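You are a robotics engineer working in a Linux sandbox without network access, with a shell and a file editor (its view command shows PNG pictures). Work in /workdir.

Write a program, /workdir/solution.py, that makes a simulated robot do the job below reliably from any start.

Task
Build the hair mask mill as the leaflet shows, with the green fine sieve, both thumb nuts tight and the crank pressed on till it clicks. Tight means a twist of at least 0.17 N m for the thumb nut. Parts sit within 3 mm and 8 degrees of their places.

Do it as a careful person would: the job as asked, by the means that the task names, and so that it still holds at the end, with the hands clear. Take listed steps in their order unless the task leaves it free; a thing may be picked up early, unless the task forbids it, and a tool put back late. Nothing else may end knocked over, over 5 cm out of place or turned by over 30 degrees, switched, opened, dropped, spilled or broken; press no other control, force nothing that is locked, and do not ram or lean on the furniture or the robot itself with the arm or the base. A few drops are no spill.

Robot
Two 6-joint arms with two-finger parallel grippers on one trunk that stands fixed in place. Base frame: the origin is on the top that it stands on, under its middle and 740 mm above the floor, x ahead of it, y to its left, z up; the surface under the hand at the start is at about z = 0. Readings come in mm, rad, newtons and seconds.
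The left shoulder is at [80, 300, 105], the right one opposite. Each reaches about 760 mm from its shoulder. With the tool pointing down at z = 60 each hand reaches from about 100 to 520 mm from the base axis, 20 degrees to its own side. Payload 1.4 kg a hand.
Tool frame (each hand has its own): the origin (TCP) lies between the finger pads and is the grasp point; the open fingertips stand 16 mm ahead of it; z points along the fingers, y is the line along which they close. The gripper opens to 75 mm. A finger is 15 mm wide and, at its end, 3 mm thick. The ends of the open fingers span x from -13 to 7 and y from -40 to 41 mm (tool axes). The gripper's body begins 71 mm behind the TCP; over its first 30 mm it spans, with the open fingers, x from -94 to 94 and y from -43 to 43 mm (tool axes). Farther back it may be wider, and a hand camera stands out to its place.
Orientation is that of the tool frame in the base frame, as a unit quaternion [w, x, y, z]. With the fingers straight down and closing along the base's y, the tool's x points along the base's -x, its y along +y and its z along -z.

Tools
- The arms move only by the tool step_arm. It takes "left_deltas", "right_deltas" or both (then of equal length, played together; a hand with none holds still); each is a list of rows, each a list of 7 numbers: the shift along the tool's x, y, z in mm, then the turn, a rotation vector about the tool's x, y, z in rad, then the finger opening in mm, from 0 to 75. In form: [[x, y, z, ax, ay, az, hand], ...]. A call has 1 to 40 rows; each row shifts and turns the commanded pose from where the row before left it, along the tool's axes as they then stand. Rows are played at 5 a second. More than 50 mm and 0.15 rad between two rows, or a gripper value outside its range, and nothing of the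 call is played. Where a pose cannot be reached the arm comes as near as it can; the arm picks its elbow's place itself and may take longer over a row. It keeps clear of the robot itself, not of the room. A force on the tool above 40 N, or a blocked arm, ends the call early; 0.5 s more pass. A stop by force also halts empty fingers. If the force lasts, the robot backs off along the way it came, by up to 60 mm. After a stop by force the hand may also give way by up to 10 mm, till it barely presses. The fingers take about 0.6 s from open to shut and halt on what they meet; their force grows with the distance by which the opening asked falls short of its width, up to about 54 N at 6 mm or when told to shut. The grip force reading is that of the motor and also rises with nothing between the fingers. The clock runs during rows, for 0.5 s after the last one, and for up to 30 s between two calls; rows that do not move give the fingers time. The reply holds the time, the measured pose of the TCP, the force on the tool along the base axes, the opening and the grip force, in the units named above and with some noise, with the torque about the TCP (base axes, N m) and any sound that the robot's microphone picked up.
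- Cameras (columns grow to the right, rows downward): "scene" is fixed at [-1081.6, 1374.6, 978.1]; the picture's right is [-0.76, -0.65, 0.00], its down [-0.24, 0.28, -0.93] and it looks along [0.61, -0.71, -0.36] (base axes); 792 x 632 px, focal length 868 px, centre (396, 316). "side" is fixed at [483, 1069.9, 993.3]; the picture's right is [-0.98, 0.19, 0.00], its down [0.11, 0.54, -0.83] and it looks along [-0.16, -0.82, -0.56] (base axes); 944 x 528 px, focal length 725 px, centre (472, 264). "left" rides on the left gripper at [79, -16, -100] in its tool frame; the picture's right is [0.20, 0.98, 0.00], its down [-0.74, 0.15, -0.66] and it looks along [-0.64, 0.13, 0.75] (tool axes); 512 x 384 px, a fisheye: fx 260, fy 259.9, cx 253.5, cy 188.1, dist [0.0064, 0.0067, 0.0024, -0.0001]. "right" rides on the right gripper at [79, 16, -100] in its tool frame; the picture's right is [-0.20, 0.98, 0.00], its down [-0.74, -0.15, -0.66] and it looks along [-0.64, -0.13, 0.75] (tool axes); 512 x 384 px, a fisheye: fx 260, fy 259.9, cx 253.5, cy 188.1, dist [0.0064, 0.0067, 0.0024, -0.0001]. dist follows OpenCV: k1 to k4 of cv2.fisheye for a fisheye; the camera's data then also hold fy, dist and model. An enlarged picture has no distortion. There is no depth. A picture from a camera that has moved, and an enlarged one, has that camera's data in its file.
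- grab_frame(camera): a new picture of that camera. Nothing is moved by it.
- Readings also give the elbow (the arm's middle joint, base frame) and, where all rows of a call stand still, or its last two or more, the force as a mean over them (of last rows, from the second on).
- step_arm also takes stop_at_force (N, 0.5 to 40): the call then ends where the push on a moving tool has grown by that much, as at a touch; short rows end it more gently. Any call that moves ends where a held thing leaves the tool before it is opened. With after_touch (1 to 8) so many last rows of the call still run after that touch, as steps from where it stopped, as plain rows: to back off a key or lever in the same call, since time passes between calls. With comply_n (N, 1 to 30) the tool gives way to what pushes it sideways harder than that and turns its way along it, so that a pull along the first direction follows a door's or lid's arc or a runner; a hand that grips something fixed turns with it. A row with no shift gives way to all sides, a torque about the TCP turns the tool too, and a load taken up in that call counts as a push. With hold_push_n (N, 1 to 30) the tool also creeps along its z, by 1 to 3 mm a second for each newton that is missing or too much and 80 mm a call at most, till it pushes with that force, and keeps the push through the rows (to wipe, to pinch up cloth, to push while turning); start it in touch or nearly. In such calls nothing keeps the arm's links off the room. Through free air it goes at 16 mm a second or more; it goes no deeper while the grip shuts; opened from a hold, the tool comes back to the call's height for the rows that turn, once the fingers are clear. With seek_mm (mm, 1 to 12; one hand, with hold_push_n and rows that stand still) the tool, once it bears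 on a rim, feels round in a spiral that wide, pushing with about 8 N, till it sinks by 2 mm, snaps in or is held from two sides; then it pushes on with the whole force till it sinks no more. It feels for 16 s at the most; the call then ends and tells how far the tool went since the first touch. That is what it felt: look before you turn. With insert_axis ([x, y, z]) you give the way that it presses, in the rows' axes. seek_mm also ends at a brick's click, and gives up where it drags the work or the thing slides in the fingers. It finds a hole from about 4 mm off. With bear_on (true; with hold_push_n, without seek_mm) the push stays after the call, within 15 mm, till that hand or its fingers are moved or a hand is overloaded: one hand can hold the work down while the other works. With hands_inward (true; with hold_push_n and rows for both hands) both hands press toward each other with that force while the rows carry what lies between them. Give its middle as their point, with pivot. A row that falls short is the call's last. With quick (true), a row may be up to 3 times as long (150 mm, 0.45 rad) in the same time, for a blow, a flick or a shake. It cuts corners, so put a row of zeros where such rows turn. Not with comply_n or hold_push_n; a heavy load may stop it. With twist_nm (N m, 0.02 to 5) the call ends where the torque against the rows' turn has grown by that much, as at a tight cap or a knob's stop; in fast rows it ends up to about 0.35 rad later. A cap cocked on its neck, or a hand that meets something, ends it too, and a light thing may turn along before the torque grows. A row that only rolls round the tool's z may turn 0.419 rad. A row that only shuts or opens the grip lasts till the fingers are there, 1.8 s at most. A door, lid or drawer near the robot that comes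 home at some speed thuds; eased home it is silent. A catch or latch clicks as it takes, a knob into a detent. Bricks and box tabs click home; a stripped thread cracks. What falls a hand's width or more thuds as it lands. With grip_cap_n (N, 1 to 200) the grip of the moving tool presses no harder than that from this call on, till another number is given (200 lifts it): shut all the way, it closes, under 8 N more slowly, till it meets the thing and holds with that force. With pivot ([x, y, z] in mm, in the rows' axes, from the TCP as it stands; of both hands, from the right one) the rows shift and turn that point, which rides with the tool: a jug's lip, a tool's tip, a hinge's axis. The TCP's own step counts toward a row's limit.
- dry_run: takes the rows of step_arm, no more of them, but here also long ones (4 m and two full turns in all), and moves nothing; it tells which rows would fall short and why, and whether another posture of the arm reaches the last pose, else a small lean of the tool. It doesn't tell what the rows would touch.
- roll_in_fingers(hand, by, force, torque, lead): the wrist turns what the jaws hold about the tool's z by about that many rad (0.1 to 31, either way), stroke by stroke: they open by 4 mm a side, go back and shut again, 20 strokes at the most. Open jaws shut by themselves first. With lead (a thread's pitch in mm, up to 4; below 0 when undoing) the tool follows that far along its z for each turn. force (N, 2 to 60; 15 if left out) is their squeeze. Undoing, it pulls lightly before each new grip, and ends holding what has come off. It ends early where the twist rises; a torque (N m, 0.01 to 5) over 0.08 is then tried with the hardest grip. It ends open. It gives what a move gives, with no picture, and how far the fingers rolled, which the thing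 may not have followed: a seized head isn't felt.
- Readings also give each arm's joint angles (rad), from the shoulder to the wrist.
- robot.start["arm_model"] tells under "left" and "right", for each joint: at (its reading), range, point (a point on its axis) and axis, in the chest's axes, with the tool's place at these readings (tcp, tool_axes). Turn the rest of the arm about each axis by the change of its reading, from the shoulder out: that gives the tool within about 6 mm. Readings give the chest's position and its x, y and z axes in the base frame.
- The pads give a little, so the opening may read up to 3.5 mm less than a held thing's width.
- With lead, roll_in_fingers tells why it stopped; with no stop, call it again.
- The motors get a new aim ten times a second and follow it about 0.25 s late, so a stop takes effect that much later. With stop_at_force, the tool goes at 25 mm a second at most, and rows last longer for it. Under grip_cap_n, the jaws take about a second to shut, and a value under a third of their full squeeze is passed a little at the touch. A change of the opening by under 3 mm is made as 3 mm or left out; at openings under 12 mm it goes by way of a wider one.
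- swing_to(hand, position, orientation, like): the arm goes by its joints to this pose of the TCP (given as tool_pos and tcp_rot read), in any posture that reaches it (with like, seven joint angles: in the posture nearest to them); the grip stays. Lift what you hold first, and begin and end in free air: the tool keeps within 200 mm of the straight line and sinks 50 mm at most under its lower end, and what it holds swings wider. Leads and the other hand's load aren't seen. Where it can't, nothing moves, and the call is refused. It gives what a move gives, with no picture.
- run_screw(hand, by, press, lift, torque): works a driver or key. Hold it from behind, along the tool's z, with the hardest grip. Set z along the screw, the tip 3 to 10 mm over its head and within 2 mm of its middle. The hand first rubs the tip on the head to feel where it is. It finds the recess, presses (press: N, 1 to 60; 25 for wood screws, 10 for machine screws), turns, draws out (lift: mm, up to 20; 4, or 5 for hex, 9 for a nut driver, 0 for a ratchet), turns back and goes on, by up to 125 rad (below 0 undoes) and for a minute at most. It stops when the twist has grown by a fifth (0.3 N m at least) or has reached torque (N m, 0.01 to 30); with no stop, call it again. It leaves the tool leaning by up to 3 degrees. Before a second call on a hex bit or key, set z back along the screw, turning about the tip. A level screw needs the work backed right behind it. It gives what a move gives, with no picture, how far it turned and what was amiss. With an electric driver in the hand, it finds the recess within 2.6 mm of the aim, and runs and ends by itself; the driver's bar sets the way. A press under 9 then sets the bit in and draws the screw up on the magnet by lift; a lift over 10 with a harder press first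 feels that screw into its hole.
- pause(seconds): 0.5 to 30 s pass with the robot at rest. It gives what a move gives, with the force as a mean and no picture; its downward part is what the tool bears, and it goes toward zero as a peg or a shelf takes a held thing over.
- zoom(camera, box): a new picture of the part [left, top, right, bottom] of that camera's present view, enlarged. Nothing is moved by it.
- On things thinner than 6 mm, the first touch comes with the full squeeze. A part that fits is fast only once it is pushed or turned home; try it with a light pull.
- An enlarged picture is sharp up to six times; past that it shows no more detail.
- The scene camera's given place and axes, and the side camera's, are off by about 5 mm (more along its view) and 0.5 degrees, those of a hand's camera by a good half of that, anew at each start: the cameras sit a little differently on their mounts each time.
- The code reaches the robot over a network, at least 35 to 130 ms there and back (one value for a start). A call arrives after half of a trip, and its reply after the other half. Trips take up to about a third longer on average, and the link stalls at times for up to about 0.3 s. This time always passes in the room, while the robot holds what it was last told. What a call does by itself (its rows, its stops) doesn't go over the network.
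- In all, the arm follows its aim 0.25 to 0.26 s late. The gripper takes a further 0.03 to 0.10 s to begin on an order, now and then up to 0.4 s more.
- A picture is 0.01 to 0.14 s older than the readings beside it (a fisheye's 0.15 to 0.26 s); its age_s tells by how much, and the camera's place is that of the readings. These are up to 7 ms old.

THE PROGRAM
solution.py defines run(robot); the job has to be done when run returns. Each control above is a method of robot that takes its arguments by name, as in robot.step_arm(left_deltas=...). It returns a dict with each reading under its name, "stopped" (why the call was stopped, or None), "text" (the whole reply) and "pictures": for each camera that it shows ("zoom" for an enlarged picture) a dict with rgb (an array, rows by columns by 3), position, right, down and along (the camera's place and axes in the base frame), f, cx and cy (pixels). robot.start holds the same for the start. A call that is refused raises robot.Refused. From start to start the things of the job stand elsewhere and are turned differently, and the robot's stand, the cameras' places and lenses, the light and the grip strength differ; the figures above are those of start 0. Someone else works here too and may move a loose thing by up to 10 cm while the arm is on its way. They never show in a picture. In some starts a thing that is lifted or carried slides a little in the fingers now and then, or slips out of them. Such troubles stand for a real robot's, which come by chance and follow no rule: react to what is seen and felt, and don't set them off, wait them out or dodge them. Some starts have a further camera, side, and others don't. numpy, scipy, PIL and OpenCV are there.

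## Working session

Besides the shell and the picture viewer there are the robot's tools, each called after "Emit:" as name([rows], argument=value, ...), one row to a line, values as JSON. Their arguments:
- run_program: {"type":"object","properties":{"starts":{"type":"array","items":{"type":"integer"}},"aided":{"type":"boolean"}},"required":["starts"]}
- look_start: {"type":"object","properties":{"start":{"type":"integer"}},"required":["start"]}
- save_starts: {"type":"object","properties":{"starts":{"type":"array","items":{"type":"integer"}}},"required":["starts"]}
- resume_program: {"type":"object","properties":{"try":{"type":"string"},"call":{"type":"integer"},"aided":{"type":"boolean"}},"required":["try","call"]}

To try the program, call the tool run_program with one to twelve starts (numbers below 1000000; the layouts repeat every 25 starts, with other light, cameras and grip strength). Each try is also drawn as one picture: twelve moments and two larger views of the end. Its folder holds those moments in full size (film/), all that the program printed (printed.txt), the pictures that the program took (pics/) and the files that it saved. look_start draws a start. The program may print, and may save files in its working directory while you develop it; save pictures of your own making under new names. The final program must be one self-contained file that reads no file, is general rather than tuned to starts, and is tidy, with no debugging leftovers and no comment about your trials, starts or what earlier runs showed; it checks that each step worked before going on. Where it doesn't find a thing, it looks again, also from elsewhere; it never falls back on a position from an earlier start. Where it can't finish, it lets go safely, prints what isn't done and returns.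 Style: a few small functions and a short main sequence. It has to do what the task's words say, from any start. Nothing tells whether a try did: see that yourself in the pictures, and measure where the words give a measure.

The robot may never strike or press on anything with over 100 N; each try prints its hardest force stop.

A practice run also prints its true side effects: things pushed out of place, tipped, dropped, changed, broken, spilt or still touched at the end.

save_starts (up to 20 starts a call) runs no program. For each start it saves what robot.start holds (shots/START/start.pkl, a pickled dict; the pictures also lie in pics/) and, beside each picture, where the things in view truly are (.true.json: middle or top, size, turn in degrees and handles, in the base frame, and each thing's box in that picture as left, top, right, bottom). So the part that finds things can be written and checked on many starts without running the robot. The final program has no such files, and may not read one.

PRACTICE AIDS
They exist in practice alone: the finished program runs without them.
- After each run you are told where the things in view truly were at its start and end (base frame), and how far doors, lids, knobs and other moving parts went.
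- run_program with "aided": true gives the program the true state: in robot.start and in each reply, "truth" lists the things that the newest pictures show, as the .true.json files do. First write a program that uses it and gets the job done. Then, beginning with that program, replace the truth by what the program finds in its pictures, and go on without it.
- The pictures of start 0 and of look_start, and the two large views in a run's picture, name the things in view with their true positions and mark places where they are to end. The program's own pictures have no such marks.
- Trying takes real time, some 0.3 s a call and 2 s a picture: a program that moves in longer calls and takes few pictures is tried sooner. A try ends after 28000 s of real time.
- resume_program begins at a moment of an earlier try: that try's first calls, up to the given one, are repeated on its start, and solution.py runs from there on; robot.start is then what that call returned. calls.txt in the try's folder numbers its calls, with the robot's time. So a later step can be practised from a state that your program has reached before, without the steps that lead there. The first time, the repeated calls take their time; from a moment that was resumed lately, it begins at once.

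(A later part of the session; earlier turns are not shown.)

View /workdir/runs/052_start719/film.png

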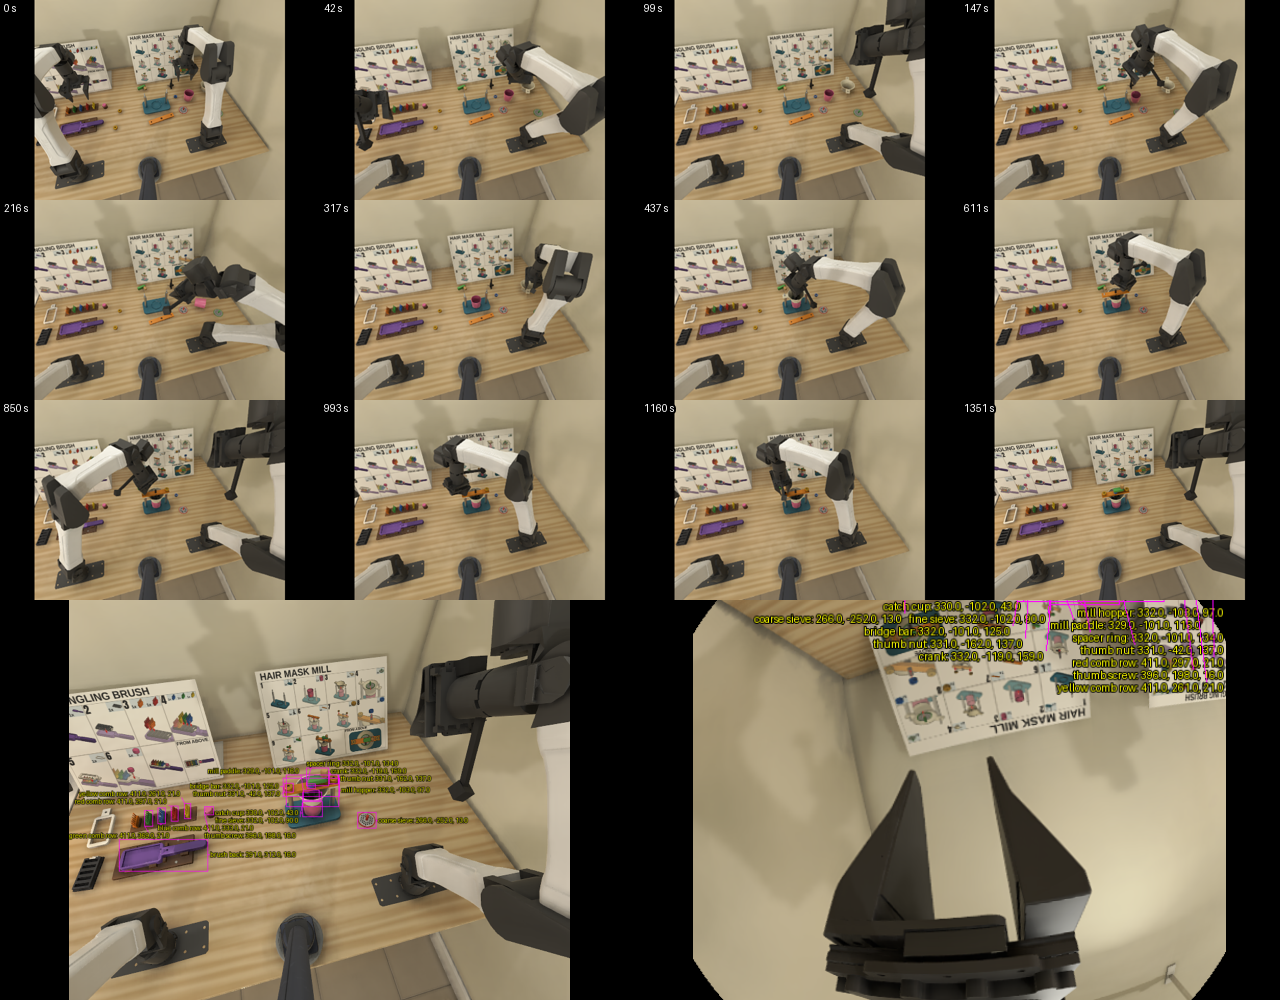

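```bash
cd /workdir && ls pics | head -60; ls runs/052_start719; grep -n "left the tool\|snap\|click\|crack\|thud" runs/052_start7*/calls.txt | cut -c1-220 | head -40
```

```text
a.png
b.png
leaf.png
m_right.png
m_scene.png
z0.png
z1.png
z2.png
calls.txt
film
film.png
pics
printed.txt
solution.py
```

Emit:
run_program(starts=[725,727,729,731,732,733,735,736,738,743,745,749])

```text
start 725: the program ran to its end; ended at 1248 s after 823 calls; force stops 0; side effects: none; picture: runs/053_start725/film.png
truly, at the start (base frame, mm): catch cup middle [164.0, -223.0, 29.0], turned 136.0 degrees; mill hopper middle [317.0, -454.0, 23.0], turned 9.0 degrees; fine sieve middle [154.0, -471.0, 13.0], turned 179.0 degrees; mill paddle middle [310.0, -587.0, 36.0], turned -100.0 degrees; bridge bar middle [432.0, -259.0, 5.0], turned -106.0 degrees; spacer ring middle [252.0, -605.0, 5.0], turned 46.0 degrees; thumb nut middle [375.0, 29.0, 7.0], turned -166.0 degrees; thumb nut middle [242.0, -226.0, 7.0], turned -104.0 degrees; crank middle [446.0, -52.0, 10.0], turned 73.0 degrees; green comb row middle [411.0, 269.0, 21.0], turned -90.0 degrees; blue comb row middle [411.0, 233.0, 21.0], turned -90.0 degrees; red comb row middle [411.0, 197.0, 21.0], turned -90.0 degrees; mill stand middle [331.0, -202.0, 70.0], turned -90.0 degrees; brush frame middle [423.0, 403.0, 4.0], turned 2.0 degrees; brush back middle [291.0, 212.0, 16.0], turned -90.0 degrees; yellow comb row middle [411.0, 161.0, 21.0], turned -90.0 degrees
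truly, at the end (base frame, mm): catch cup middle [330.0, -202.0, 43.0], turned -152.0 degrees; mill hopper middle [330.0, -203.0, 97.0], turned -91.0 degrees; fine sieve middle [331.0, -202.0, 90.0], turned -93.0 degrees; mill paddle middle [332.0, -206.0, 116.0], turned 30.0 degrees; bridge bar middle [331.0, -203.0, 125.0], turned 89.0 degrees; spacer ring middle [331.0, -203.0, 134.0], turned 119.0 degrees; thumb nut middle [329.0, -262.0, 137.0], turned 124.0 degrees; thumb nut middle [331.0, -142.0, 137.0], turned -101.0 degrees; crank middle [331.0, -220.0, 159.0], turned -90.0 degrees; brush back middle [291.0, 212.0, 16.0], turned -90.0 degrees; brush cushion middle [283.0, 403.0, 6.0], turned -5.0 degrees; coarse sieve middle [266.0, -352.0, 13.0], turned -90.0 degrees; mill stand middle [330.0, -202.0, 70.0], turned -91.0 degrees; green comb row middle [411.0, 269.0, 21.0], turned -90.0 degrees; blue comb row middle [411.0, 233.0, 21.0], turned -90.0 degrees; red comb row middle [411.0, 197.0, 21.0], turned -90.0 degrees
The mill is built.

start 727: the program ran to its end; ended at 1217 s after 808 calls; force stops 0; side effects: none; picture: runs/053_start727/film.png
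truly, at the start (base frame, mm): catch cup middle [449.0, -147.0, 29.0], turned -85.0 degrees; mill hopper middle [406.0, -269.0, 23.0], turned -22.0 degrees; fine sieve middle [357.0, -136.0, 13.0], turned -85.0 degrees; mill paddle middle [234.0, -408.0, 36.0], turned -171.0 degrees; bridge bar middle [424.0, 11.0, 5.0], turned -81.0 degrees; spacer ring middle [193.0, -229.0, 5.0], turned -34.0 degrees; thumb nut middle [174.0, 75.0, 7.0], turned -69.0 degrees; thumb nut middle [434.0, 183.0, 7.0], turned -122.0 degrees; crank middle [192.0, 5.0, 10.0], turned -124.0 degrees; thumb screw middle [396.0, 298.0, 16.0], turned -90.0 degrees; yellow comb row middle [411.0, 361.0, 21.0], turned -90.0 degrees; red comb row middle [411.0, 397.0, 21.0], turned -90.0 degrees; blue comb row middle [411.0, 433.0, 21.0], turned -90.0 degrees; brush back middle [291.0, 412.0, 16.0], turned -90.0 degrees; green comb row middle [411.0, 469.0, 21.0], turned -90.0 degrees; coarse sieve middle [266.0, -152.0, 13.0], turned -90.0 degrees
truly, at the end (base frame, mm): catch cup middle [330.0, -1.0, 43.0], turned -6.0 degrees; mill hopper middle [330.0, -3.0, 97.0], turned 90.0 degrees; fine sieve middle [331.0, -3.0, 90.0], turned -58.0 degrees; mill paddle middle [328.0, -2.0, 116.0], turned -90.0 degrees; bridge bar middle [332.0, -3.0, 125.0], turned -90.0 degrees; spacer ring middle [331.0, -3.0, 134.0], turned -19.0 degrees; thumb nut middle [331.0, 58.0, 137.0], turned -73.0 degrees; thumb nut middle [331.0, -62.0, 137.0], turned 149.0 degrees; crank middle [332.0, -20.0, 159.0], turned -90.0 degrees; brush back middle [291.0, 412.0, 16.0], turned -90.0 degrees; thumb screw middle [396.0, 298.0, 16.0], turned -90.0 degrees; yellow comb row middle [411.0, 361.0, 21.0], turned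 -90.0 degrees; red comb row middle [411.0, 397.0, 21.0], turned -90.0 degrees; coarse sieve middle [266.0, -152.0, 13.0], turned -90.0 degrees; blue comb row middle [411.0, 433.0, 21.0], turned -90.0 degrees; green comb row middle [411.0, 469.0, 21.0], turned -90.0 degrees
Trying again: the paddle is not where it was.
The mill is built.

start 729: the program ran to its end; ended at 2924 s after 1559 calls; force stops 0; side effects: none; picture: runs/053_start729/film.png
truly, at the start (base frame, mm): catch cup middle [137.0, -25.0, 29.0], turned 90.0 degrees; mill hopper middle [200.0, -249.0, 23.0], turned 175.0 degrees; fine sieve middle [481.0, -329.0, 13.0], turned -45.0 degrees; mill paddle middle [307.0, -424.0, 36.0], turned -5.0 degrees; bridge bar middle [375.0, -185.0, 5.0], turned 92.0 degrees; spacer ring middle [310.0, -225.0, 5.0], turned -51.0 degrees; thumb nut middle [354.0, 158.0, 7.0], turned -100.0 degrees; thumb nut middle [225.0, 125.0, 7.0], turned -52.0 degrees; crank middle [468.0, -36.0, 10.0], turned 173.0 degrees; thumb screw middle [396.0, 298.0, 16.0], turned -90.0 degrees; yellow comb row middle [411.0, 361.0, 21.0], turned -90.0 degrees; red comb row middle [411.0, 397.0, 21.0], turned -90.0 degrees; blue comb row middle [411.0, 433.0, 21.0], turned -90.0 degrees; brush back middle [291.0, 412.0, 16.0], turned -90.0 degrees; green comb row middle [411.0, 469.0, 21.0], turned -90.0 degrees; coarse sieve middle [266.0, -152.0, 13.0], turned -90.0 degrees
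truly, at the end (base frame, mm): catch cup middle [331.0, -2.0, 43.0], turned 82.0 degrees; mill hopper middle [331.0, -1.0, 97.0], turned -90.0 degrees; fine sieve middle [331.0, -1.0, 90.0], turned -29.0 degrees; mill paddle middle [332.0, -4.0, 116.0], turned 33.0 degrees; bridge bar middle [331.0, -1.0, 125.0], turned 90.0 degrees; spacer ring middle [331.0, 0.0, 134.0], turned -72.0 degrees; thumb nut middle [331.0, -62.0, 137.0], turned -166.0 degrees; thumb nut middle [332.0, 58.0, 137.0], turned -78.0 degrees; crank middle [489.0, -38.0, 19.0], turned 166.0 degrees; brush back middle [291.0, 412.0, 16.0], turned -90.0 degrees; thumb screw middle [396.0, 298.0, 16.0], turned -90.0 degrees; coarse sieve middle [266.0, -152.0, 13.0], turned -90.0 degrees; yellow comb row middle [411.0, 361.0, 21.0], turned -90.0 degrees; red comb row middle [411.0, 397.0, 21.0], turned -90.0 degrees; blue comb row middle [411.0, 433.0, 21.0], turned -90.0 degrees; green comb row middle [411.0, 469.0, 21.0], turned -90.0 degrees
Trying again: the paddle is not where it was.
Trying again: the left arm was stopped: stopped in row 5 (left hand): the held thing left the tool; the commanded pose is now the measured one.
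Trying again: the crank is not where it was.
Trying again: the crank is not where it was.
Trying again: the crank is not where it was.
Trying again: the crank is not where it was.
Trying again: the crank is not where it was.
Stopped: the crank could not be fitted.
Not done: crank.

start 731: the program ran to its end; ended at 1327 s after 876 calls; force stops 0; side effects: none; picture: runs/053_start731/film.png
truly, at the start (base frame, mm): catch cup middle [381.0, -147.0, 29.0], turned 62.0 degrees; mill hopper middle [292.0, -316.0, 23.0], turned 92.0 degrees; fine sieve middle [186.0, -104.0, 13.0], turned 4.0 degrees; mill paddle middle [160.0, -349.0, 36.0], turned -105.0 degrees; bridge bar middle [449.0, 91.0, 5.0], turned -54.0 degrees; spacer ring middle [422.0, -34.0, 5.0], turned -8.0 degrees; thumb nut middle [256.0, 112.0, 7.0], turned -151.0 degrees; thumb nut middle [320.0, 201.0, 7.0], turned -166.0 degrees; crank middle [139.0, 47.0, 10.0], turned -74.0 degrees; thumb screw middle [396.0, 298.0, 16.0], turned -90.0 degrees; yellow comb row middle [411.0, 361.0, 21.0], turned -90.0 degrees; red comb row middle [411.0, 397.0, 21.0], turned -90.0 degrees; blue comb row middle [411.0, 433.0, 21.0], turned -90.0 degrees; brush back middle [291.0, 412.0, 16.0], turned -90.0 degrees; green comb row middle [411.0, 469.0, 21.0], turned -90.0 degrees; coarse sieve middle [266.0, -152.0, 13.0], turned -90.0 degrees
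truly, at the end (base frame, mm): catch cup middle [329.0, -1.0, 43.0], turned 112.0 degrees; mill hopper middle [330.0, -1.0, 97.0], turned 88.0 degrees; fine sieve middle [330.0, -2.0, 90.0], turned 30.0 degrees; mill paddle middle [331.0, -6.0, 116.0], turned 29.0 degrees; bridge bar middle [330.0, -3.0, 125.0], turned -92.0 degrees; spacer ring middle [330.0, -3.0, 134.0], turned -78.0 degrees; thumb nut middle [328.0, -62.0, 137.0], turned 160.0 degrees; thumb nut middle [331.0, 58.0, 137.0], turned -180.0 degrees; crank middle [329.0, -20.0, 159.0], turned -92.0 degrees; brush back middle [291.0, 412.0, 16.0], turned -90.0 degrees; thumb screw middle [396.0, 298.0, 16.0], turned -90.0 degrees; coarse sieve middle [266.0, -152.0, 13.0], turned -90.0 degrees; yellow comb row middle [411.0, 361.0, 21.0], turned -90.0 degrees; red comb row middle [411.0, 397.0, 21.0], turned -90.0 degrees; blue comb row middle [411.0, 433.0, 21.0], turned -90.0 degrees; green comb row middle [411.0, 469.0, 21.0], turned -90.0 degrees
Trying again: the hopper is not where it was.
The mill is built.

start 732: the program ran to its end; ended at 1236 s after 829 calls; force stops 0; side effects: none; picture: runs/053_start732/film.png
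truly, at the start (base frame, mm): catch cup middle [157.0, 3.0, 29.0], turned -150.0 degrees; mill hopper middle [461.0, -352.0, 23.0], turned -83.0 degrees; fine sieve middle [227.0, -303.0, 13.0], turned -98.0 degrees; mill paddle middle [349.0, -429.0, 36.0], turned -53.0 degrees; bridge bar middle [453.0, 62.0, 5.0], turned -132.0 degrees; spacer ring middle [281.0, -371.0, 5.0], turned -90.0 degrees; thumb nut middle [355.0, 133.0, 7.0], turned -7.0 degrees; thumb nut middle [427.0, 216.0, 7.0], turned 64.0 degrees; crank middle [449.0, -78.0, 10.0], turned -91.0 degrees; thumb screw middle [396.0, 298.0, 16.0], turned -90.0 degrees; yellow comb row middle [411.0, 361.0, 21.0], turned -90.0 degrees; red comb row middle [411.0, 397.0, 21.0], turned -90.0 degrees; blue comb row middle [411.0, 433.0, 21.0], turned -90.0 degrees; brush back middle [291.0, 412.0, 16.0], turned -90.0 degrees; green comb row middle [411.0, 469.0, 21.0], turned -90.0 degrees; coarse sieve middle [266.0, -152.0, 13.0], turned -90.0 degrees
truly, at the end (base frame, mm): catch cup middle [331.0, -2.0, 43.0], turned -157.0 degrees; mill hopper middle [331.0, -3.0, 97.0], turned 90.0 degrees; fine sieve middle [331.0, -2.0, 90.0], turned -7.0 degrees; mill paddle middle [333.0, -5.0, 116.0], turned 32.0 degrees; bridge bar middle [331.0, -1.0, 125.0], turned -90.0 degrees; spacer ring middle [332.0, -1.0, 134.0], turned -47.0 degrees; thumb nut middle [331.0, 58.0, 137.0], turned -54.0 degrees; thumb nut middle [331.0, -62.0, 137.0], turned -7.0 degrees; crank middle [331.0, -19.0, 159.0], turned -90.0 degrees; brush back middle [291.0, 412.0, 16.0], turned -90.0 degrees; thumb screw middle [396.0, 298.0, 16.0], turned -90.0 degrees; coarse sieve middle [266.0, -152.0, 13.0], turned -90.0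 degrees; yellow comb row middle [411.0, 361.0, 21.0], turned -90.0 degrees; red comb row middle [411.0, 397.0, 21.0], turned -90.0 degrees; blue comb row middle [411.0, 433.0, 21.0], turned -90.0 degrees; green comb row middle [411.0, 469.0, 21.0], turned -90.0 degrees
Trying again: the bridge bar is not where it was.
The mill is built.

start 733: the program ran to its end; ended at 1423 s after 1004 calls; force stops 0; side effects: none; picture: runs/053_start733/film.png
truly, at the start (base frame, mm): catch cup middle [483.0, -397.0, 29.0], turned 73.0 degrees; mill hopper middle [406.0, -207.0, 23.0], turned -71.0 degrees; fine sieve middle [326.0, -430.0, 13.0], turned -76.0 degrees; mill paddle middle [179.0, -416.0, 36.0], turned 25.0 degrees; bridge bar middle [191.0, 23.0, 5.0], turned -104.0 degrees; spacer ring middle [182.0, -272.0, 5.0], turned -152.0 degrees; thumb nut middle [480.0, 90.0, 7.0], turned -139.0 degrees; thumb nut middle [462.0, -69.0, 7.0], turned 150.0 degrees; crank middle [471.0, 171.0, 10.0], turned 137.0 degrees; thumb screw middle [396.0, 298.0, 16.0], turned -90.0 degrees; yellow comb row middle [411.0, 361.0, 21.0], turned -90.0 degrees; red comb row middle [411.0, 397.0, 21.0], turned -90.0 degrees; blue comb row middle [411.0, 433.0, 21.0], turned -90.0 degrees; brush back middle [291.0, 412.0, 16.0], turned -90.0 degrees; green comb row middle [411.0, 469.0, 21.0], turned -90.0 degrees; coarse sieve middle [266.0, -152.0, 13.0], turned -90.0 degrees
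truly, at the end (base frame, mm): catch cup middle [331.0, -2.0, 43.0], turned 142.0 degrees; mill hopper middle [332.0, -2.0, 97.0], turned -90.0 degrees; fine sieve middle [331.0, -2.0, 90.0], turned 91.0 degrees; mill paddle middle [334.0, 1.0, 116.0], turned 150.0 degrees; bridge bar middle [331.0, -1.0, 125.0], turned -90.0 degrees; spacer ring middle [331.0, -2.0, 134.0], turned -73.0 degrees; thumb nut middle [332.0, -62.0, 137.0], turned -157.0 degrees; thumb nut middle [331.0, 58.0, 137.0], turned -176.0 degrees; crank middle [332.0, -19.0, 159.0], turned -90.0 degrees; brush back middle [291.0, 412.0, 16.0], turned -90.0 degrees; thumb screw middle [396.0, 298.0, 16.0], turned -90.0 degrees; coarse sieve middle [266.0, -152.0, 13.0], turned -90.0 degrees; yellow comb row middle [411.0, 361.0, 21.0], turned -90.0 degrees; red comb row middle [411.0, 397.0, 21.0], turned -90.0 degrees; blue comb row middle [411.0, 433.0, 21.0], turned -90.0 degrees; green comb row middle [411.0, 469.0, 21.0], turned -90.0 degrees
Trying again: the fine sieve does not sit on its seat.
Trying again: the crank is not where it was.
The mill is built.

start 735: the program ran to its end; ended at 1386 s after 975 calls; force stops 0; side effects: none; picture: runs/053_start735/film.png
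truly, at the start (base frame, mm): catch cup middle [478.0, -407.0, 29.0], turned -52.0 degrees; mill hopper middle [350.0, -268.0, 23.0], turned -19.0 degrees; fine sieve middle [204.0, 63.0, 13.0], turned 107.0 degrees; mill paddle middle [491.0, -222.0, 36.0], turned 84.0 degrees; bridge bar middle [460.0, -84.0, 5.0], turned -61.0 degrees; spacer ring middle [172.0, -241.0, 5.0], turned 121.0 degrees; thumb nut middle [404.0, 153.0, 7.0], turned 63.0 degrees; thumb nut middle [226.0, 189.0, 7.0], turned 146.0 degrees; crank middle [477.0, 86.0, 10.0], turned 108.0 degrees; thumb screw middle [396.0, 298.0, 16.0], turned -90.0 degrees; yellow comb row middle [411.0, 361.0, 21.0], turned -90.0 degrees; red comb row middle [411.0, 397.0, 21.0], turned -90.0 degrees; blue comb row middle [411.0, 433.0, 21.0], turned -90.0 degrees; brush back middle [291.0, 412.0, 16.0], turned -90.0 degrees; green comb row middle [411.0, 469.0, 21.0], turned -90.0 degrees; coarse sieve middle [266.0, -152.0, 13.0], turned -90.0 degrees
truly, at the end (base frame, mm): catch cup middle [332.0, -2.0, 43.0], turned 91.0 degrees; mill hopper middle [331.0, -3.0, 97.0], turned 89.0 degrees; fine sieve middle [332.0, -3.0, 90.0], turned 86.0 degrees; mill paddle middle [334.0, 0.0, 116.0], turned 152.0 degrees; bridge bar middle [332.0, -2.0, 125.0], turned -90.0 degrees; spacer ring middle [332.0, -2.0, 134.0], turned -55.0 degrees; thumb nut middle [332.0, 58.0, 137.0], turned 13.0 degrees; thumb nut middle [331.0, -62.0, 137.0], turned 42.0 degrees; crank middle [332.0, -20.0, 159.0], turned -90.0 degrees; brush back middle [291.0, 412.0, 16.0], turned -90.0 degrees; coarse sieve middle [266.0, -152.0, 13.0], turned -90.0 degrees; thumb screw middle [396.0, 298.0, 16.0], turned -90.0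 degrees; yellow comb row middle [411.0, 361.0, 21.0], turned -90.0 degrees; red comb row middle [411.0, 397.0, 21.0], turned -90.0 degrees; blue comb row middle [411.0, 433.0, 21.0], turned -90.0 degrees; green comb row middle [411.0, 469.0, 21.0], turned -90.0 degrees
Trying again: the bridge bar is not where it was.
The mill is built.

start 736: the program ran to its end; ended at 1300 s after 843 calls; force stops 0; side effects: none; picture: runs/053_start736/film.png
truly, at the start (base frame, mm): catch cup middle [425.0, -405.0, 29.0], turned -35.0 degrees; mill hopper middle [205.0, -86.0, 23.0], turned 88.0 degrees; fine sieve middle [302.0, 90.0, 13.0], turned 179.0 degrees; mill paddle middle [199.0, -392.0, 36.0], turned -10.0 degrees; bridge bar middle [435.0, -44.0, 5.0], turned 98.0 degrees; spacer ring middle [410.0, -277.0, 5.0], turned 99.0 degrees; thumb nut middle [355.0, -266.0, 7.0], turned 165.0 degrees; thumb nut middle [390.0, 123.0, 7.0], turned 164.0 degrees; crank middle [545.0, 79.0, 10.0], turned -119.0 degrees; red comb row middle [411.0, 297.0, 21.0], turned -90.0 degrees; yellow comb row middle [411.0, 261.0, 21.0], turned -90.0 degrees; blue comb row middle [411.0, 333.0, 21.0], turned -90.0 degrees; green comb row middle [411.0, 369.0, 21.0], turned -90.0 degrees; thumb screw middle [396.0, 198.0, 16.0], turned -90.0 degrees; brush back middle [291.0, 312.0, 16.0], turned -90.0 degrees; coarse sieve middle [266.0, -252.0, 13.0], turned -90.0 degrees
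truly, at the end (base frame, mm): catch cup middle [330.0, -102.0, 43.0], turned 52.0 degrees; mill hopper middle [331.0, -103.0, 97.0], turned 90.0 degrees; fine sieve middle [331.0, -103.0, 90.0], turned 159.0 degrees; mill paddle middle [332.0, -107.0, 116.0], turned 32.0 degrees; bridge bar middle [331.0, -103.0, 125.0], turned 90.0 degrees; spacer ring middle [331.0, -103.0, 134.0], turned 96.0 degrees; thumb nut middle [331.0, -162.0, 137.0], turned 161.0 degrees; thumb nut middle [331.0, -42.0, 137.0], turned 76.0 degrees; crank middle [331.0, -121.0, 159.0], turned -90.0 degrees; brush back middle [291.0, 312.0, 16.0], turned -90.0 degrees; coarse sieve middle [266.0, -252.0, 13.0], turned -90.0 degrees; red comb row middle [411.0, 297.0, 21.0], turned -90.0 degrees; thumb screw middle [396.0, 198.0, 16.0], turned -90.0 degrees; blue comb row middle [411.0, 333.0, 21.0], turned -90.0 degrees; yellow comb row middle [411.0, 261.0, 21.0], turned -90.0 degrees; green comb row middle [411.0, 369.0, 21.0], turned -90.0 degrees
Trying again: the cup is not where it was.
The mill is built.

start 738: the program ran to its end; ended at 1252 s after 801 calls; force stops 0; side effects: none; picture: runs/053_start738/film.png
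truly, at the start (base frame, mm): catch cup middle [428.0, -329.0, 29.0], turned -8.0 degrees; mill hopper middle [304.0, -209.0, 23.0], turned -6.0 degrees; fine sieve middle [328.0, -80.0, 13.0], turned -168.0 degrees; mill paddle middle [160.0, -258.0, 36.0], turned -106.0 degrees; bridge bar middle [417.0, 80.0, 5.0], turned 100.0 degrees; spacer ring middle [75.0, -44.0, 5.0], turned -44.0 degrees; thumb nut middle [49.0, 106.0, 7.0], turned 140.0 degrees; thumb nut middle [446.0, 274.0, 7.0], turned 147.0 degrees; crank middle [184.0, 46.0, 10.0], turned -100.0 degrees; thumb screw middle [346.0, 348.0, 16.0], turned -90.0 degrees; yellow comb row middle [361.0, 411.0, 21.0], turned -90.0 degrees; red comb row middle [361.0, 447.0, 21.0], turned -90.0 degrees; blue comb row middle [361.0, 483.0, 21.0], turned -90.0 degrees; green comb row middle [361.0, 519.0, 21.0], turned -90.0 degrees; brush back middle [241.0, 462.0, 16.0], turned -90.0 degrees; leaflet middle [583.0, -72.0, 133.0], turned -90.0 degrees
truly, at the end (base frame, mm): catch cup middle [280.0, 48.0, 43.0], turned 69.0 degrees; mill hopper middle [280.0, 47.0, 97.0], turned 89.0 degrees; fine sieve middle [280.0, 48.0, 90.0], turned -142.0 degrees; mill paddle middle [277.0, 49.0, 116.0], turned -89.0 degrees; bridge bar middle [281.0, 48.0, 125.0], turned 89.0 degrees; spacer ring middle [280.0, 49.0, 134.0], turned 164.0 degrees; thumb nut middle [280.0, -12.0, 137.0], turned 66.0 degrees; thumb nut middle [282.0, 108.0, 137.0], turned 172.0 degrees; crank middle [280.0, 31.0, 159.0], turned -90.0 degrees; thumb screw middle [346.0, 348.0, 16.0], turned -90.0 degrees; yellow comb row middle [361.0, 411.0, 21.0], turned -90.0 degrees; brush back middle [241.0, 462.0, 16.0], turned -90.0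 degrees; red comb row middle [361.0, 447.0, 21.0], turned -90.0 degrees; coarse sieve middle [216.0, -102.0, 13.0], turned -90.0 degrees; blue comb row middle [361.0, 483.0, 21.0], turned -90.0 degrees; mill stand middle [281.0, 48.0, 70.0], turned -91.0 degrees
The mill is built.

start 743: the program ran to its end; ended at 1274 s after 855 calls; force stops 0; side effects: none; picture: runs/053_start743/film.png
truly, at the start (base frame, mm): catch cup middle [393.0, -245.0, 29.0], turned 171.0 degrees; mill hopper middle [408.0, -379.0, 23.0], turned -39.0 degrees; fine sieve middle [446.0, -3.0, 13.0], turned -50.0 degrees; mill paddle middle [146.0, -354.0, 36.0], turned 158.0 degrees; bridge bar middle [179.0, 66.0, 5.0], turned 158.0 degrees; spacer ring middle [191.0, -496.0, 5.0], turned -67.0 degrees; thumb nut middle [374.0, 86.0, 7.0], turned -72.0 degrees; thumb nut middle [426.0, -151.0, 7.0], turned 85.0 degrees; crank middle [192.0, -90.0, 10.0], turned -71.0 degrees; red comb row middle [411.0, 297.0, 21.0], turned -90.0 degrees; yellow comb row middle [411.0, 261.0, 21.0], turned -90.0 degrees; blue comb row middle [411.0, 333.0, 21.0], turned -90.0 degrees; green comb row middle [411.0, 369.0, 21.0], turned -90.0 degrees; thumb screw middle [396.0, 198.0, 16.0], turned -90.0 degrees; brush back middle [291.0, 312.0, 16.0], turned -90.0 degrees; coarse sieve middle [266.0, -252.0, 13.0], turned -90.0 degrees
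truly, at the end (base frame, mm): catch cup middle [331.0, -103.0, 43.0], turned -121.0 degrees; mill hopper middle [331.0, -103.0, 97.0], turned 90.0 degrees; fine sieve middle [331.0, -103.0, 90.0], turned -75.0 degrees; mill paddle middle [328.0, -102.0, 116.0], turned -90.0 degrees; bridge bar middle [331.0, -103.0, 125.0], turned 90.0 degrees; spacer ring middle [331.0, -102.0, 134.0], turned 1.0 degrees; thumb nut middle [331.0, -42.0, 137.0], turned -131.0 degrees; thumb nut middle [331.0, -162.0, 137.0], turned -18.0 degrees; crank middle [331.0, -120.0, 159.0], turned -90.0 degrees; brush back middle [291.0, 312.0, 16.0], turned -90.0 degrees; coarse sieve middle [266.0, -252.0, 13.0], turned -90.0 degrees; red comb row middle [411.0, 297.0, 21.0], turned -90.0 degrees; thumb screw middle [396.0, 198.0, 16.0], turned -90.0 degrees; blue comb row middle [411.0, 333.0, 21.0], turned -90.0 degrees; yellow comb row middle [411.0, 261.0, 21.0], turned -90.0 degrees; green comb row middle [411.0, 369.0, 21.0], turned -90.0 degrees
The mill is built.

start 745: the program ran to its end; ended at 1155 s after 769 calls; force stops 0; side effects: none; picture: runs/053_start745/film.png
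truly, at the start (base frame, mm): catch cup middle [366.0, -259.0, 29.0], turned -154.0 degrees; mill hopper middle [382.0, -490.0, 23.0], turned 142.0 degrees; fine sieve middle [178.0, -70.0, 13.0], turned 114.0 degrees; mill paddle middle [96.0, -443.0, 36.0], turned -26.0 degrees; bridge bar middle [462.0, 13.0, 5.0], turned 5.0 degrees; spacer ring middle [177.0, -327.0, 5.0], turned 89.0 degrees; thumb nut middle [142.0, 2.0, 7.0], turned -81.0 degrees; crank middle [317.0, 111.0, 10.0], turned 33.0 degrees; red comb row middle [411.0, 297.0, 21.0], turned -90.0 degrees; yellow comb row middle [411.0, 261.0, 21.0], turned -90.0 degrees; blue comb row middle [411.0, 333.0, 21.0], turned -90.0 degrees; green comb row middle [411.0, 369.0, 21.0], turned -90.0 degrees; thumb screw middle [396.0, 198.0, 16.0], turned -90.0 degrees; brush back middle [291.0, 312.0, 16.0], turned -90.0 degrees; coarse sieve middle [266.0, -252.0, 13.0], turned -90.0 degrees; leaflet middle [618.0, -276.0, 133.0], turned -94.0 degrees
truly, at the end (base frame, mm): catch cup middle [330.0, -103.0, 43.0], turned -86.0 degrees; mill hopper middle [330.0, -103.0, 97.0], turned -90.0 degrees; fine sieve middle [331.0, -103.0, 90.0], turned 81.0 degrees; mill paddle middle [334.0, -100.0, 116.0], turned 148.0 degrees; bridge bar middle [332.0, -102.0, 125.0], turned 90.0 degrees; spacer ring middle [332.0, -102.0, 134.0], turned 49.0 degrees; thumb nut middle [331.0, -42.0, 137.0], turned -157.0 degrees; thumb nut middle [330.0, -162.0, 137.0], turned 52.0 degrees; crank middle [332.0, -120.0, 159.0], turned -90.0 degrees; brush back middle [291.0, 312.0, 16.0], turned -90.0 degrees; coarse sieve middle [266.0, -252.0, 13.0], turned -90.0 degrees; thumb screw middle [396.0, 198.0, 16.0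], turned -90.0 degrees; red comb row middle [411.0, 297.0, 21.0], turned -90.0 degrees; blue comb row middle [411.0, 333.0, 21.0], turned -90.0 degrees; yellow comb row middle [411.0, 261.0, 21.0], turned -90.0 degrees; green comb row middle [411.0, 369.0, 21.0], turned -90.0 degrees
The mill is built.

start 749: the program ran to its end; ended at 1194 s after 801 calls; force stops 0; side effects: none; picture: runs/053_start749/film.png
truly, at the start (base frame, mm): catch cup middle [358.0, -92.0, 29.0], turned -77.0 degrees; mill hopper middle [324.0, -252.0, 23.0], turned -26.0 degrees; fine sieve middle [80.0, -166.0, 13.0], turned 63.0 degrees; mill paddle middle [149.0, -333.0, 36.0], turned 57.0 degrees; bridge bar middle [399.0, 53.0, 5.0], turned 118.0 degrees; spacer ring middle [111.0, -45.0, 5.0], turned 27.0 degrees; thumb nut middle [262.0, 225.0, 7.0], turned 78.0 degrees; thumb nut middle [154.0, -9.0, 7.0], turned -107.0 degrees; crank middle [121.0, 108.0, 10.0], turned 108.0 degrees; thumb screw middle [346.0, 348.0, 16.0], turned -90.0 degrees; yellow comb row middle [361.0, 411.0, 21.0], turned -90.0 degrees; red comb row middle [361.0, 447.0, 21.0], turned -90.0 degrees; blue comb row middle [361.0, 483.0, 21.0], turned -90.0 degrees; green comb row middle [361.0, 519.0, 21.0], turned -90.0 degrees; brush back middle [241.0, 462.0, 16.0], turned -90.0 degrees; leaflet middle [583.0, 518.0, 133.0], turned -90.0 degrees
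truly, at the end (base frame, mm): catch cup middle [280.0, 48.0, 43.0], turned -67.0 degrees; mill hopper middle [281.0, 47.0, 97.0], turned 89.0 degrees; fine sieve middle [281.0, 47.0, 90.0], turned 170.0 degrees; mill paddle middle [282.0, 44.0, 116.0], turned 27.0 degrees; bridge bar middle [281.0, 48.0, 125.0], turned 89.0 degrees; spacer ring middle [281.0, 47.0, 134.0], turned 107.0 degrees; thumb nut middle [279.0, -12.0, 137.0], turned -53.0 degrees; thumb nut middle [282.0, 108.0, 137.0], turned -133.0 degrees; crank middle [281.0, 30.0, 159.0], turned -91.0 degrees; thumb screw middle [346.0, 348.0, 16.0], turned -90.0 degrees; yellow comb row middle [361.0, 411.0, 21.0], turned -90.0 degrees; brush back middle [241.0, 462.0, 16.0], turned -90.0 degrees; red comb row middle [361.0, 447.0, 21.0], turned -90.0 degrees; coarse sieve middle [216.0, -102.0, 13.0], turned -90.0 degrees; blue comb row middle [361.0, 483.0, 21.0], turned -90.0 degrees; mill stand middle [280.0, 48.0, 70.0], turned -91.0 degrees
The mill is built.
```

View /workdir/runs/053_start729/film.png

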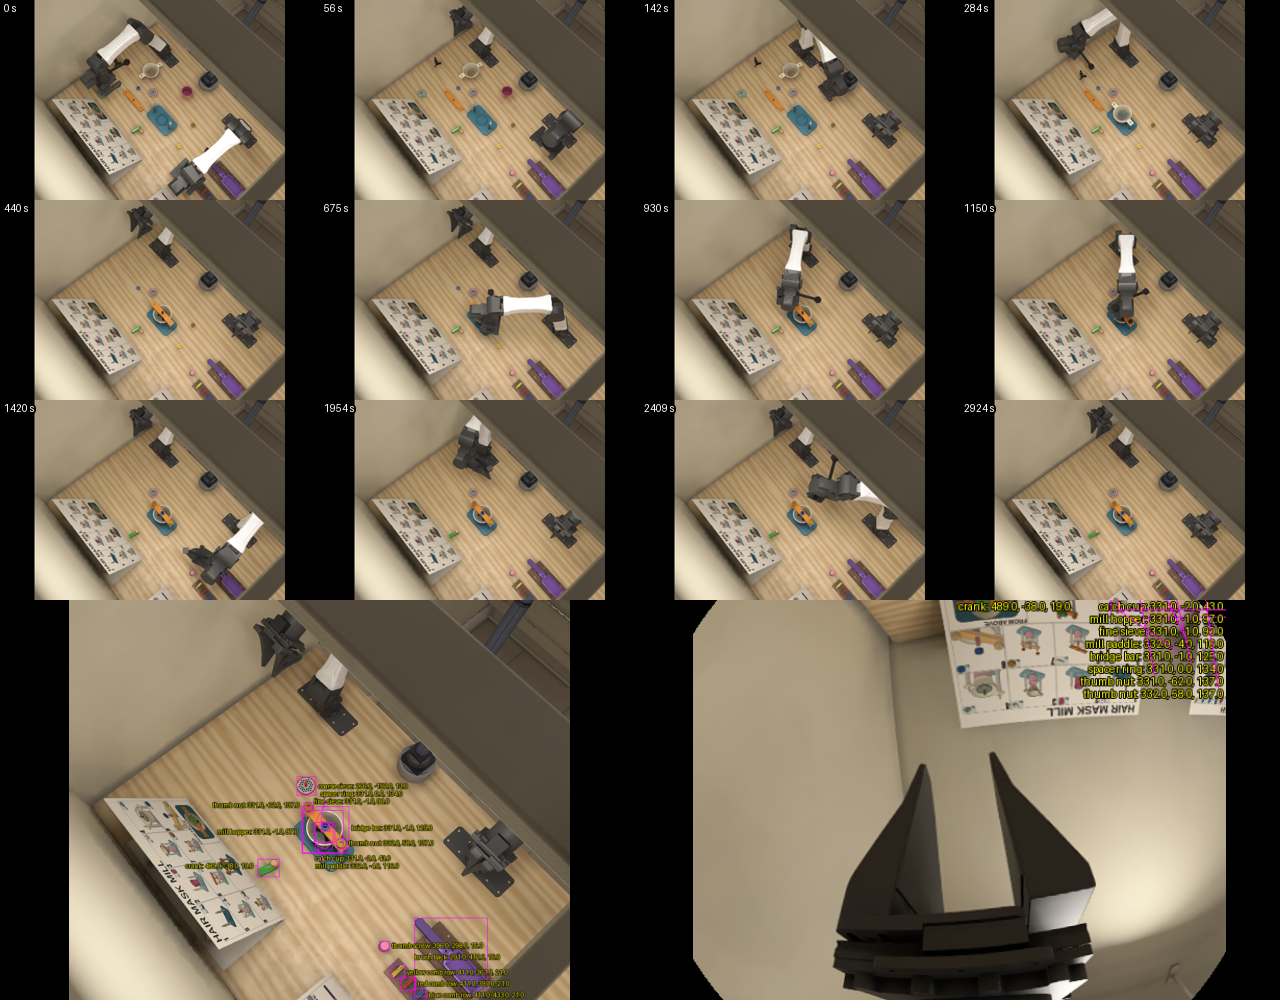

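```bash
cd /workdir && cat mz.py; wc -l runs/053_start729/calls.txt; awk '{print $1,$2,$4,$5,$6,$7}' runs/053_start729/calls.txt | awk '$3!="step_arm"' | sed -n '150,420p' | cut -c1-70 | awk '{printf "%s:%s ",$1,substr($3,1,4)}'; echo; sed -n '770,775p' runs/053_start729/calls.txt | cut -c1-300
```

```text
"""montage of a run's pictures: mz.py RUN first last [zoom|plain|all] [step]"""
import sys,glob,cv2,numpy as np,os
run,a,b=sys.argv[1],int(sys.argv[2]),int(sys.argv[3]);kind=sys.argv[4] if len(sys.argv)>4 else 'zoom';st=int(sys.argv[5]) if len(sys.argv)>5 else 1
fs=sorted((int(os.path.basename(f).split('_')[0]),f) for f in glob.glob(f'runs/{run}*/pics/*.png'))
fs=[(n,f) for n,f in fs if a<=n<=b and (kind=='all' or ('zoom' in f)==(kind=='zoom'))][::st][:30]
S=300 if len(fs)>12 else 400;cols=6 if len(fs)>12 else 4
ims=[]
for n,f in fs:
    im=cv2.imread(f);k=S/max(im.shape[:2]);im=cv2.resize(im,None,fx=k,fy=k,interpolation=cv2.INTER_AREA);im=np.pad(im,((0,S-im.shape[0]),(0,S-im.shape[1]),(0,0)))
    cv2.putText(im,os.path.basename(f)[:-4],(3,16),0,.55,(0,255,255),2);ims.append(im)
ims+=[0*ims[0]]*(-len(ims)%cols)
cv2.imwrite('pics/a.png',np.vstack([np.hstack(ims[i:i+cols]) for i in range(0,len(ims),cols)]))
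1559 runs/053_start729/calls.txt
256:grab 257:zoom 259:swin 260:grab 261:zoom 263:grab 264:zoom 267:grab 268:zoom 270:grab 271:zoom 274:grab 275:zoom 277:grab 278:zoom 280:grab 281:zoom 284:grab 285:zoom 290:swin 291:grab 292:zoom 293:dry_ 295:dry_ 296:dry_ 297:dry_ 299:swin 300:grab 301:zoom 303:grab 304:zoom 309:grab 310:zoom 311:dry_ 313:grab 314:zoom 316:grab 317:zoom 319:swin 325:grab 326:zoom 333:grab 334:zoom 336:grab 337:zoom 341:swin 342:grab 343:zoom 344:dry_ 346:grab 347:zoom 349:grab 350:zoom 357:swin 358:grab 359:zoom 367:swin 368:grab 369:zoom 377:swin 378:grab 379:zoom 386:swin 387:grab 388:zoom 396:swin 397:grab 398:zoom 406:swin 407:grab 408:zoom 415:swin 416:grab 417:zoom 424:swin 425:grab 426:zoom 433:swin 434:grab 435:zoom 442:swin 443:grab 444:zoom 452:swin 453:grab 454:zoom 462:swin 463:grab 464:zoom 482:swin 483:grab 484:zoom 500:swin 501:dry_ 502:dry_ 503:dry_ 505:grab 506:zoom 508:grab 509:zoom 514:grab 515:zoom 516:dry_ 518:swin 519:grab 520:zoom 522:grab 523:zoom 536:swin 541:grab 542:zoom 547:grab 548:zoom 551:grab 552:zoom 556:swin 557:grab 558:zoom 559:dry_ 561:dry_ 563:grab 564:zoom 566:swin 567:grab 568:zoom 576:swin 577:grab 578:zoom 586:swin 587:grab 588:zoom 596:swin 597:grab 598:zoom 605:swin 606:grab 607:zoom 614:swin 615:grab 616:zoom 624:swin 625:grab 626:zoom 633:swin 634:grab 635:zoom 642:swin 643:grab 644:zoom 651:swin 652:grab 653:zoom 660:swin 661:grab 662:zoom 669:swin 670:grab 671:zoom 689:swin 690:grab 691:zoom 710:swin 711:grab 712:zoom 723:dry_ 724:dry_ 725:dry_ 727:swin 728:grab 729:zoom 731:grab 732:zoom 737:grab 738:zoom 739:dry_ 741:grab 742:zoom 744:swin 745:grab 746:zoom 749:grab 750:zoom 752:grab 753:zoom 756:grab 757:zoom 762:grab 763:zoom 764:dry_ 766:swin 767:dry_ 768:dry_ 769:dry_ 771:swin 772:grab 773:zoom 775:grab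 776:zoom 784:grab 785:zoom 786:dry_ 788:swin 794:dry_ 796:grab 797:dry_ 799:swin 800:grab 801:dry_ 803:grab 804:dry_ 806:swin 807:grab 808:dry_ 810:dry_ 812:grab 813:dry_ 815:swin 816:grab 817:dry_ 819:grab 820:dry_ 822:dry_ 824:grab 825:dry_ 827:swin 828:dry_ 830:swin 831:grab 832:dry_ 834:dry_ 836:grab 837:dry_ 839:dry_ 841:swin 842:grab 843:dry_ 845:dry_ 847:swin 848:grab 849:dry_ 851:dry_ 853:swin 854:grab 855:dry_ 857:grab 858:dry_ 860:grab 861:dry_ 863:swin 864:grab 865:dry_ 867:grab 868:dry_ 870:grab 871:dry_ 873:swin 874:grab 875:dry_ 878:swin 879:grab 880:dry_ 882:dry_ 884:swin 885:grab 886:dry_ 888:grab 889:dry_ 891:grab 892:dry_ 894:swin 895:grab 
770 1181.8 s step_arm
771 1182.6 s swing_to
772 1182.7 s grab_frame
773 1182.8 s zoom
774 1185.3 s step_arm
775 1185.4 s grab_frame
```

```bash
cd /workdir && ls runs/053_start729/pics | grep -c png; python3 - <<'EOF'
import glob,os
d='runs/053_start729'
calls=[int(l.split()[0]) for l in open(d+'/calls.txt') if l.split()[3] in('grab_frame','zoom')]
fs=sorted((f for f in glob.glob(d+'/pics/*.png') if not os.path.basename(f).startswith('000')),key=lambda f:int(os.path.basename(f).split('_')[0]))
print([(c,os.path.basename(f)[:-4]) for c,f in zip(calls[-len(fs):],fs) if c>770][:110])
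EOF
```

```text
422
[(772, '826_left'), (773, '827_zoom'), (775, '829_left'), (776, '830_zoom'), (784, '838_left'), (785, '839_zoom'), (796, '851_left'), (800, '855_left'), (803, '858_left'), (807, '862_left'), (812, '867_right'), (816, '871_right'), (819, '874_right'), (824, '880_left'), (831, '887_right'), (836, '892_left'), (842, '898_right'), (848, '904_left'), (854, '910_right'), (857, '914_right'), (860, '917_right'), (864, '921_right'), (867, '924_right'), (870, '927_right'), (874, '931_right'), (879, '936_right'), (885, '942_left'), (888, '945_left'), (891, '948_left'), (895, '953_left'), (898, '956_left'), (901, '959_left'), (906, '964_left'), (909, '967_left'), (913, '971_left'), (919, '978_right'), (922, '981_right'), (926, '985_right'), (932, '991_left'), (935, '994_left'), (942, '1001_right'), (945, '1004_right'), (948, '1007_right'), (952, '1011_right'), (955, '1014_right'), (958, '1017_right'), (963, '1023_right'), (968, '1028_left'), (971, '1031_left'), (975, '1035_left'), (978, '1038_left'), (981, '1041_left'), (985, '1045_left'), (990, '1050_left'), (993, '1054_left'), (997, '1058_left'), (1003, '1064_right'), (1006, '1067_right'), (1010, '1071_right'), (1016, '1077_left'), (1019, '1080_left'), (1026, '1087_right'), (1029, '1090_right'), (1032, '1093_right'), (1036, '1097_right'), (1039, '1100_right'), (1042, '1103_right'), (1047, '1109_right'), (1052, '1114_left'), (1055, '1117_left'), (1059, '1121_left'), (1062, '1124_left'), (1065, '1127_left'), (1069, '1131_left'), (1074, '1136_left'), (1081, '1144_left'), (1082, '1145_zoom'), (1088, '1151_left'), (1092, '1155_left'), (1098, '1161_right'), (1101, '1164_right'), (1105, '1168_right'), (1111, '1174_left'), (1114, '1177_left'), (1121, '1184_right'), (1124, '1187_right'), (1127, '1190_right'), (1131, '1194_right'),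 (1134, '1198_right'), (1137, '1201_right'), (1142, '1206_right'), (1147, '1211_left'), (1150, '1214_left'), (1154, '1218_left'), (1157, '1221_left'), (1160, '1224_left'), (1164, '1228_left'), (1169, '1233_left'), (1177, '1242_right'), (1178, '1243_zoom'), (1185, '1250_right'), (1188, '1253_right'), (1195, '1260_left'), (1198, '1263_left'), (1204, '1269_right'), (1210, '1275_left'), (1216, '1281_right'), (1220, '1285_right'), (1223, '1288_right'), (1226, '1291_right')]
```

```bash
cd /workdir && ./r mz.py 053_start729 826 917 all 1
```

```text
(no output)
```

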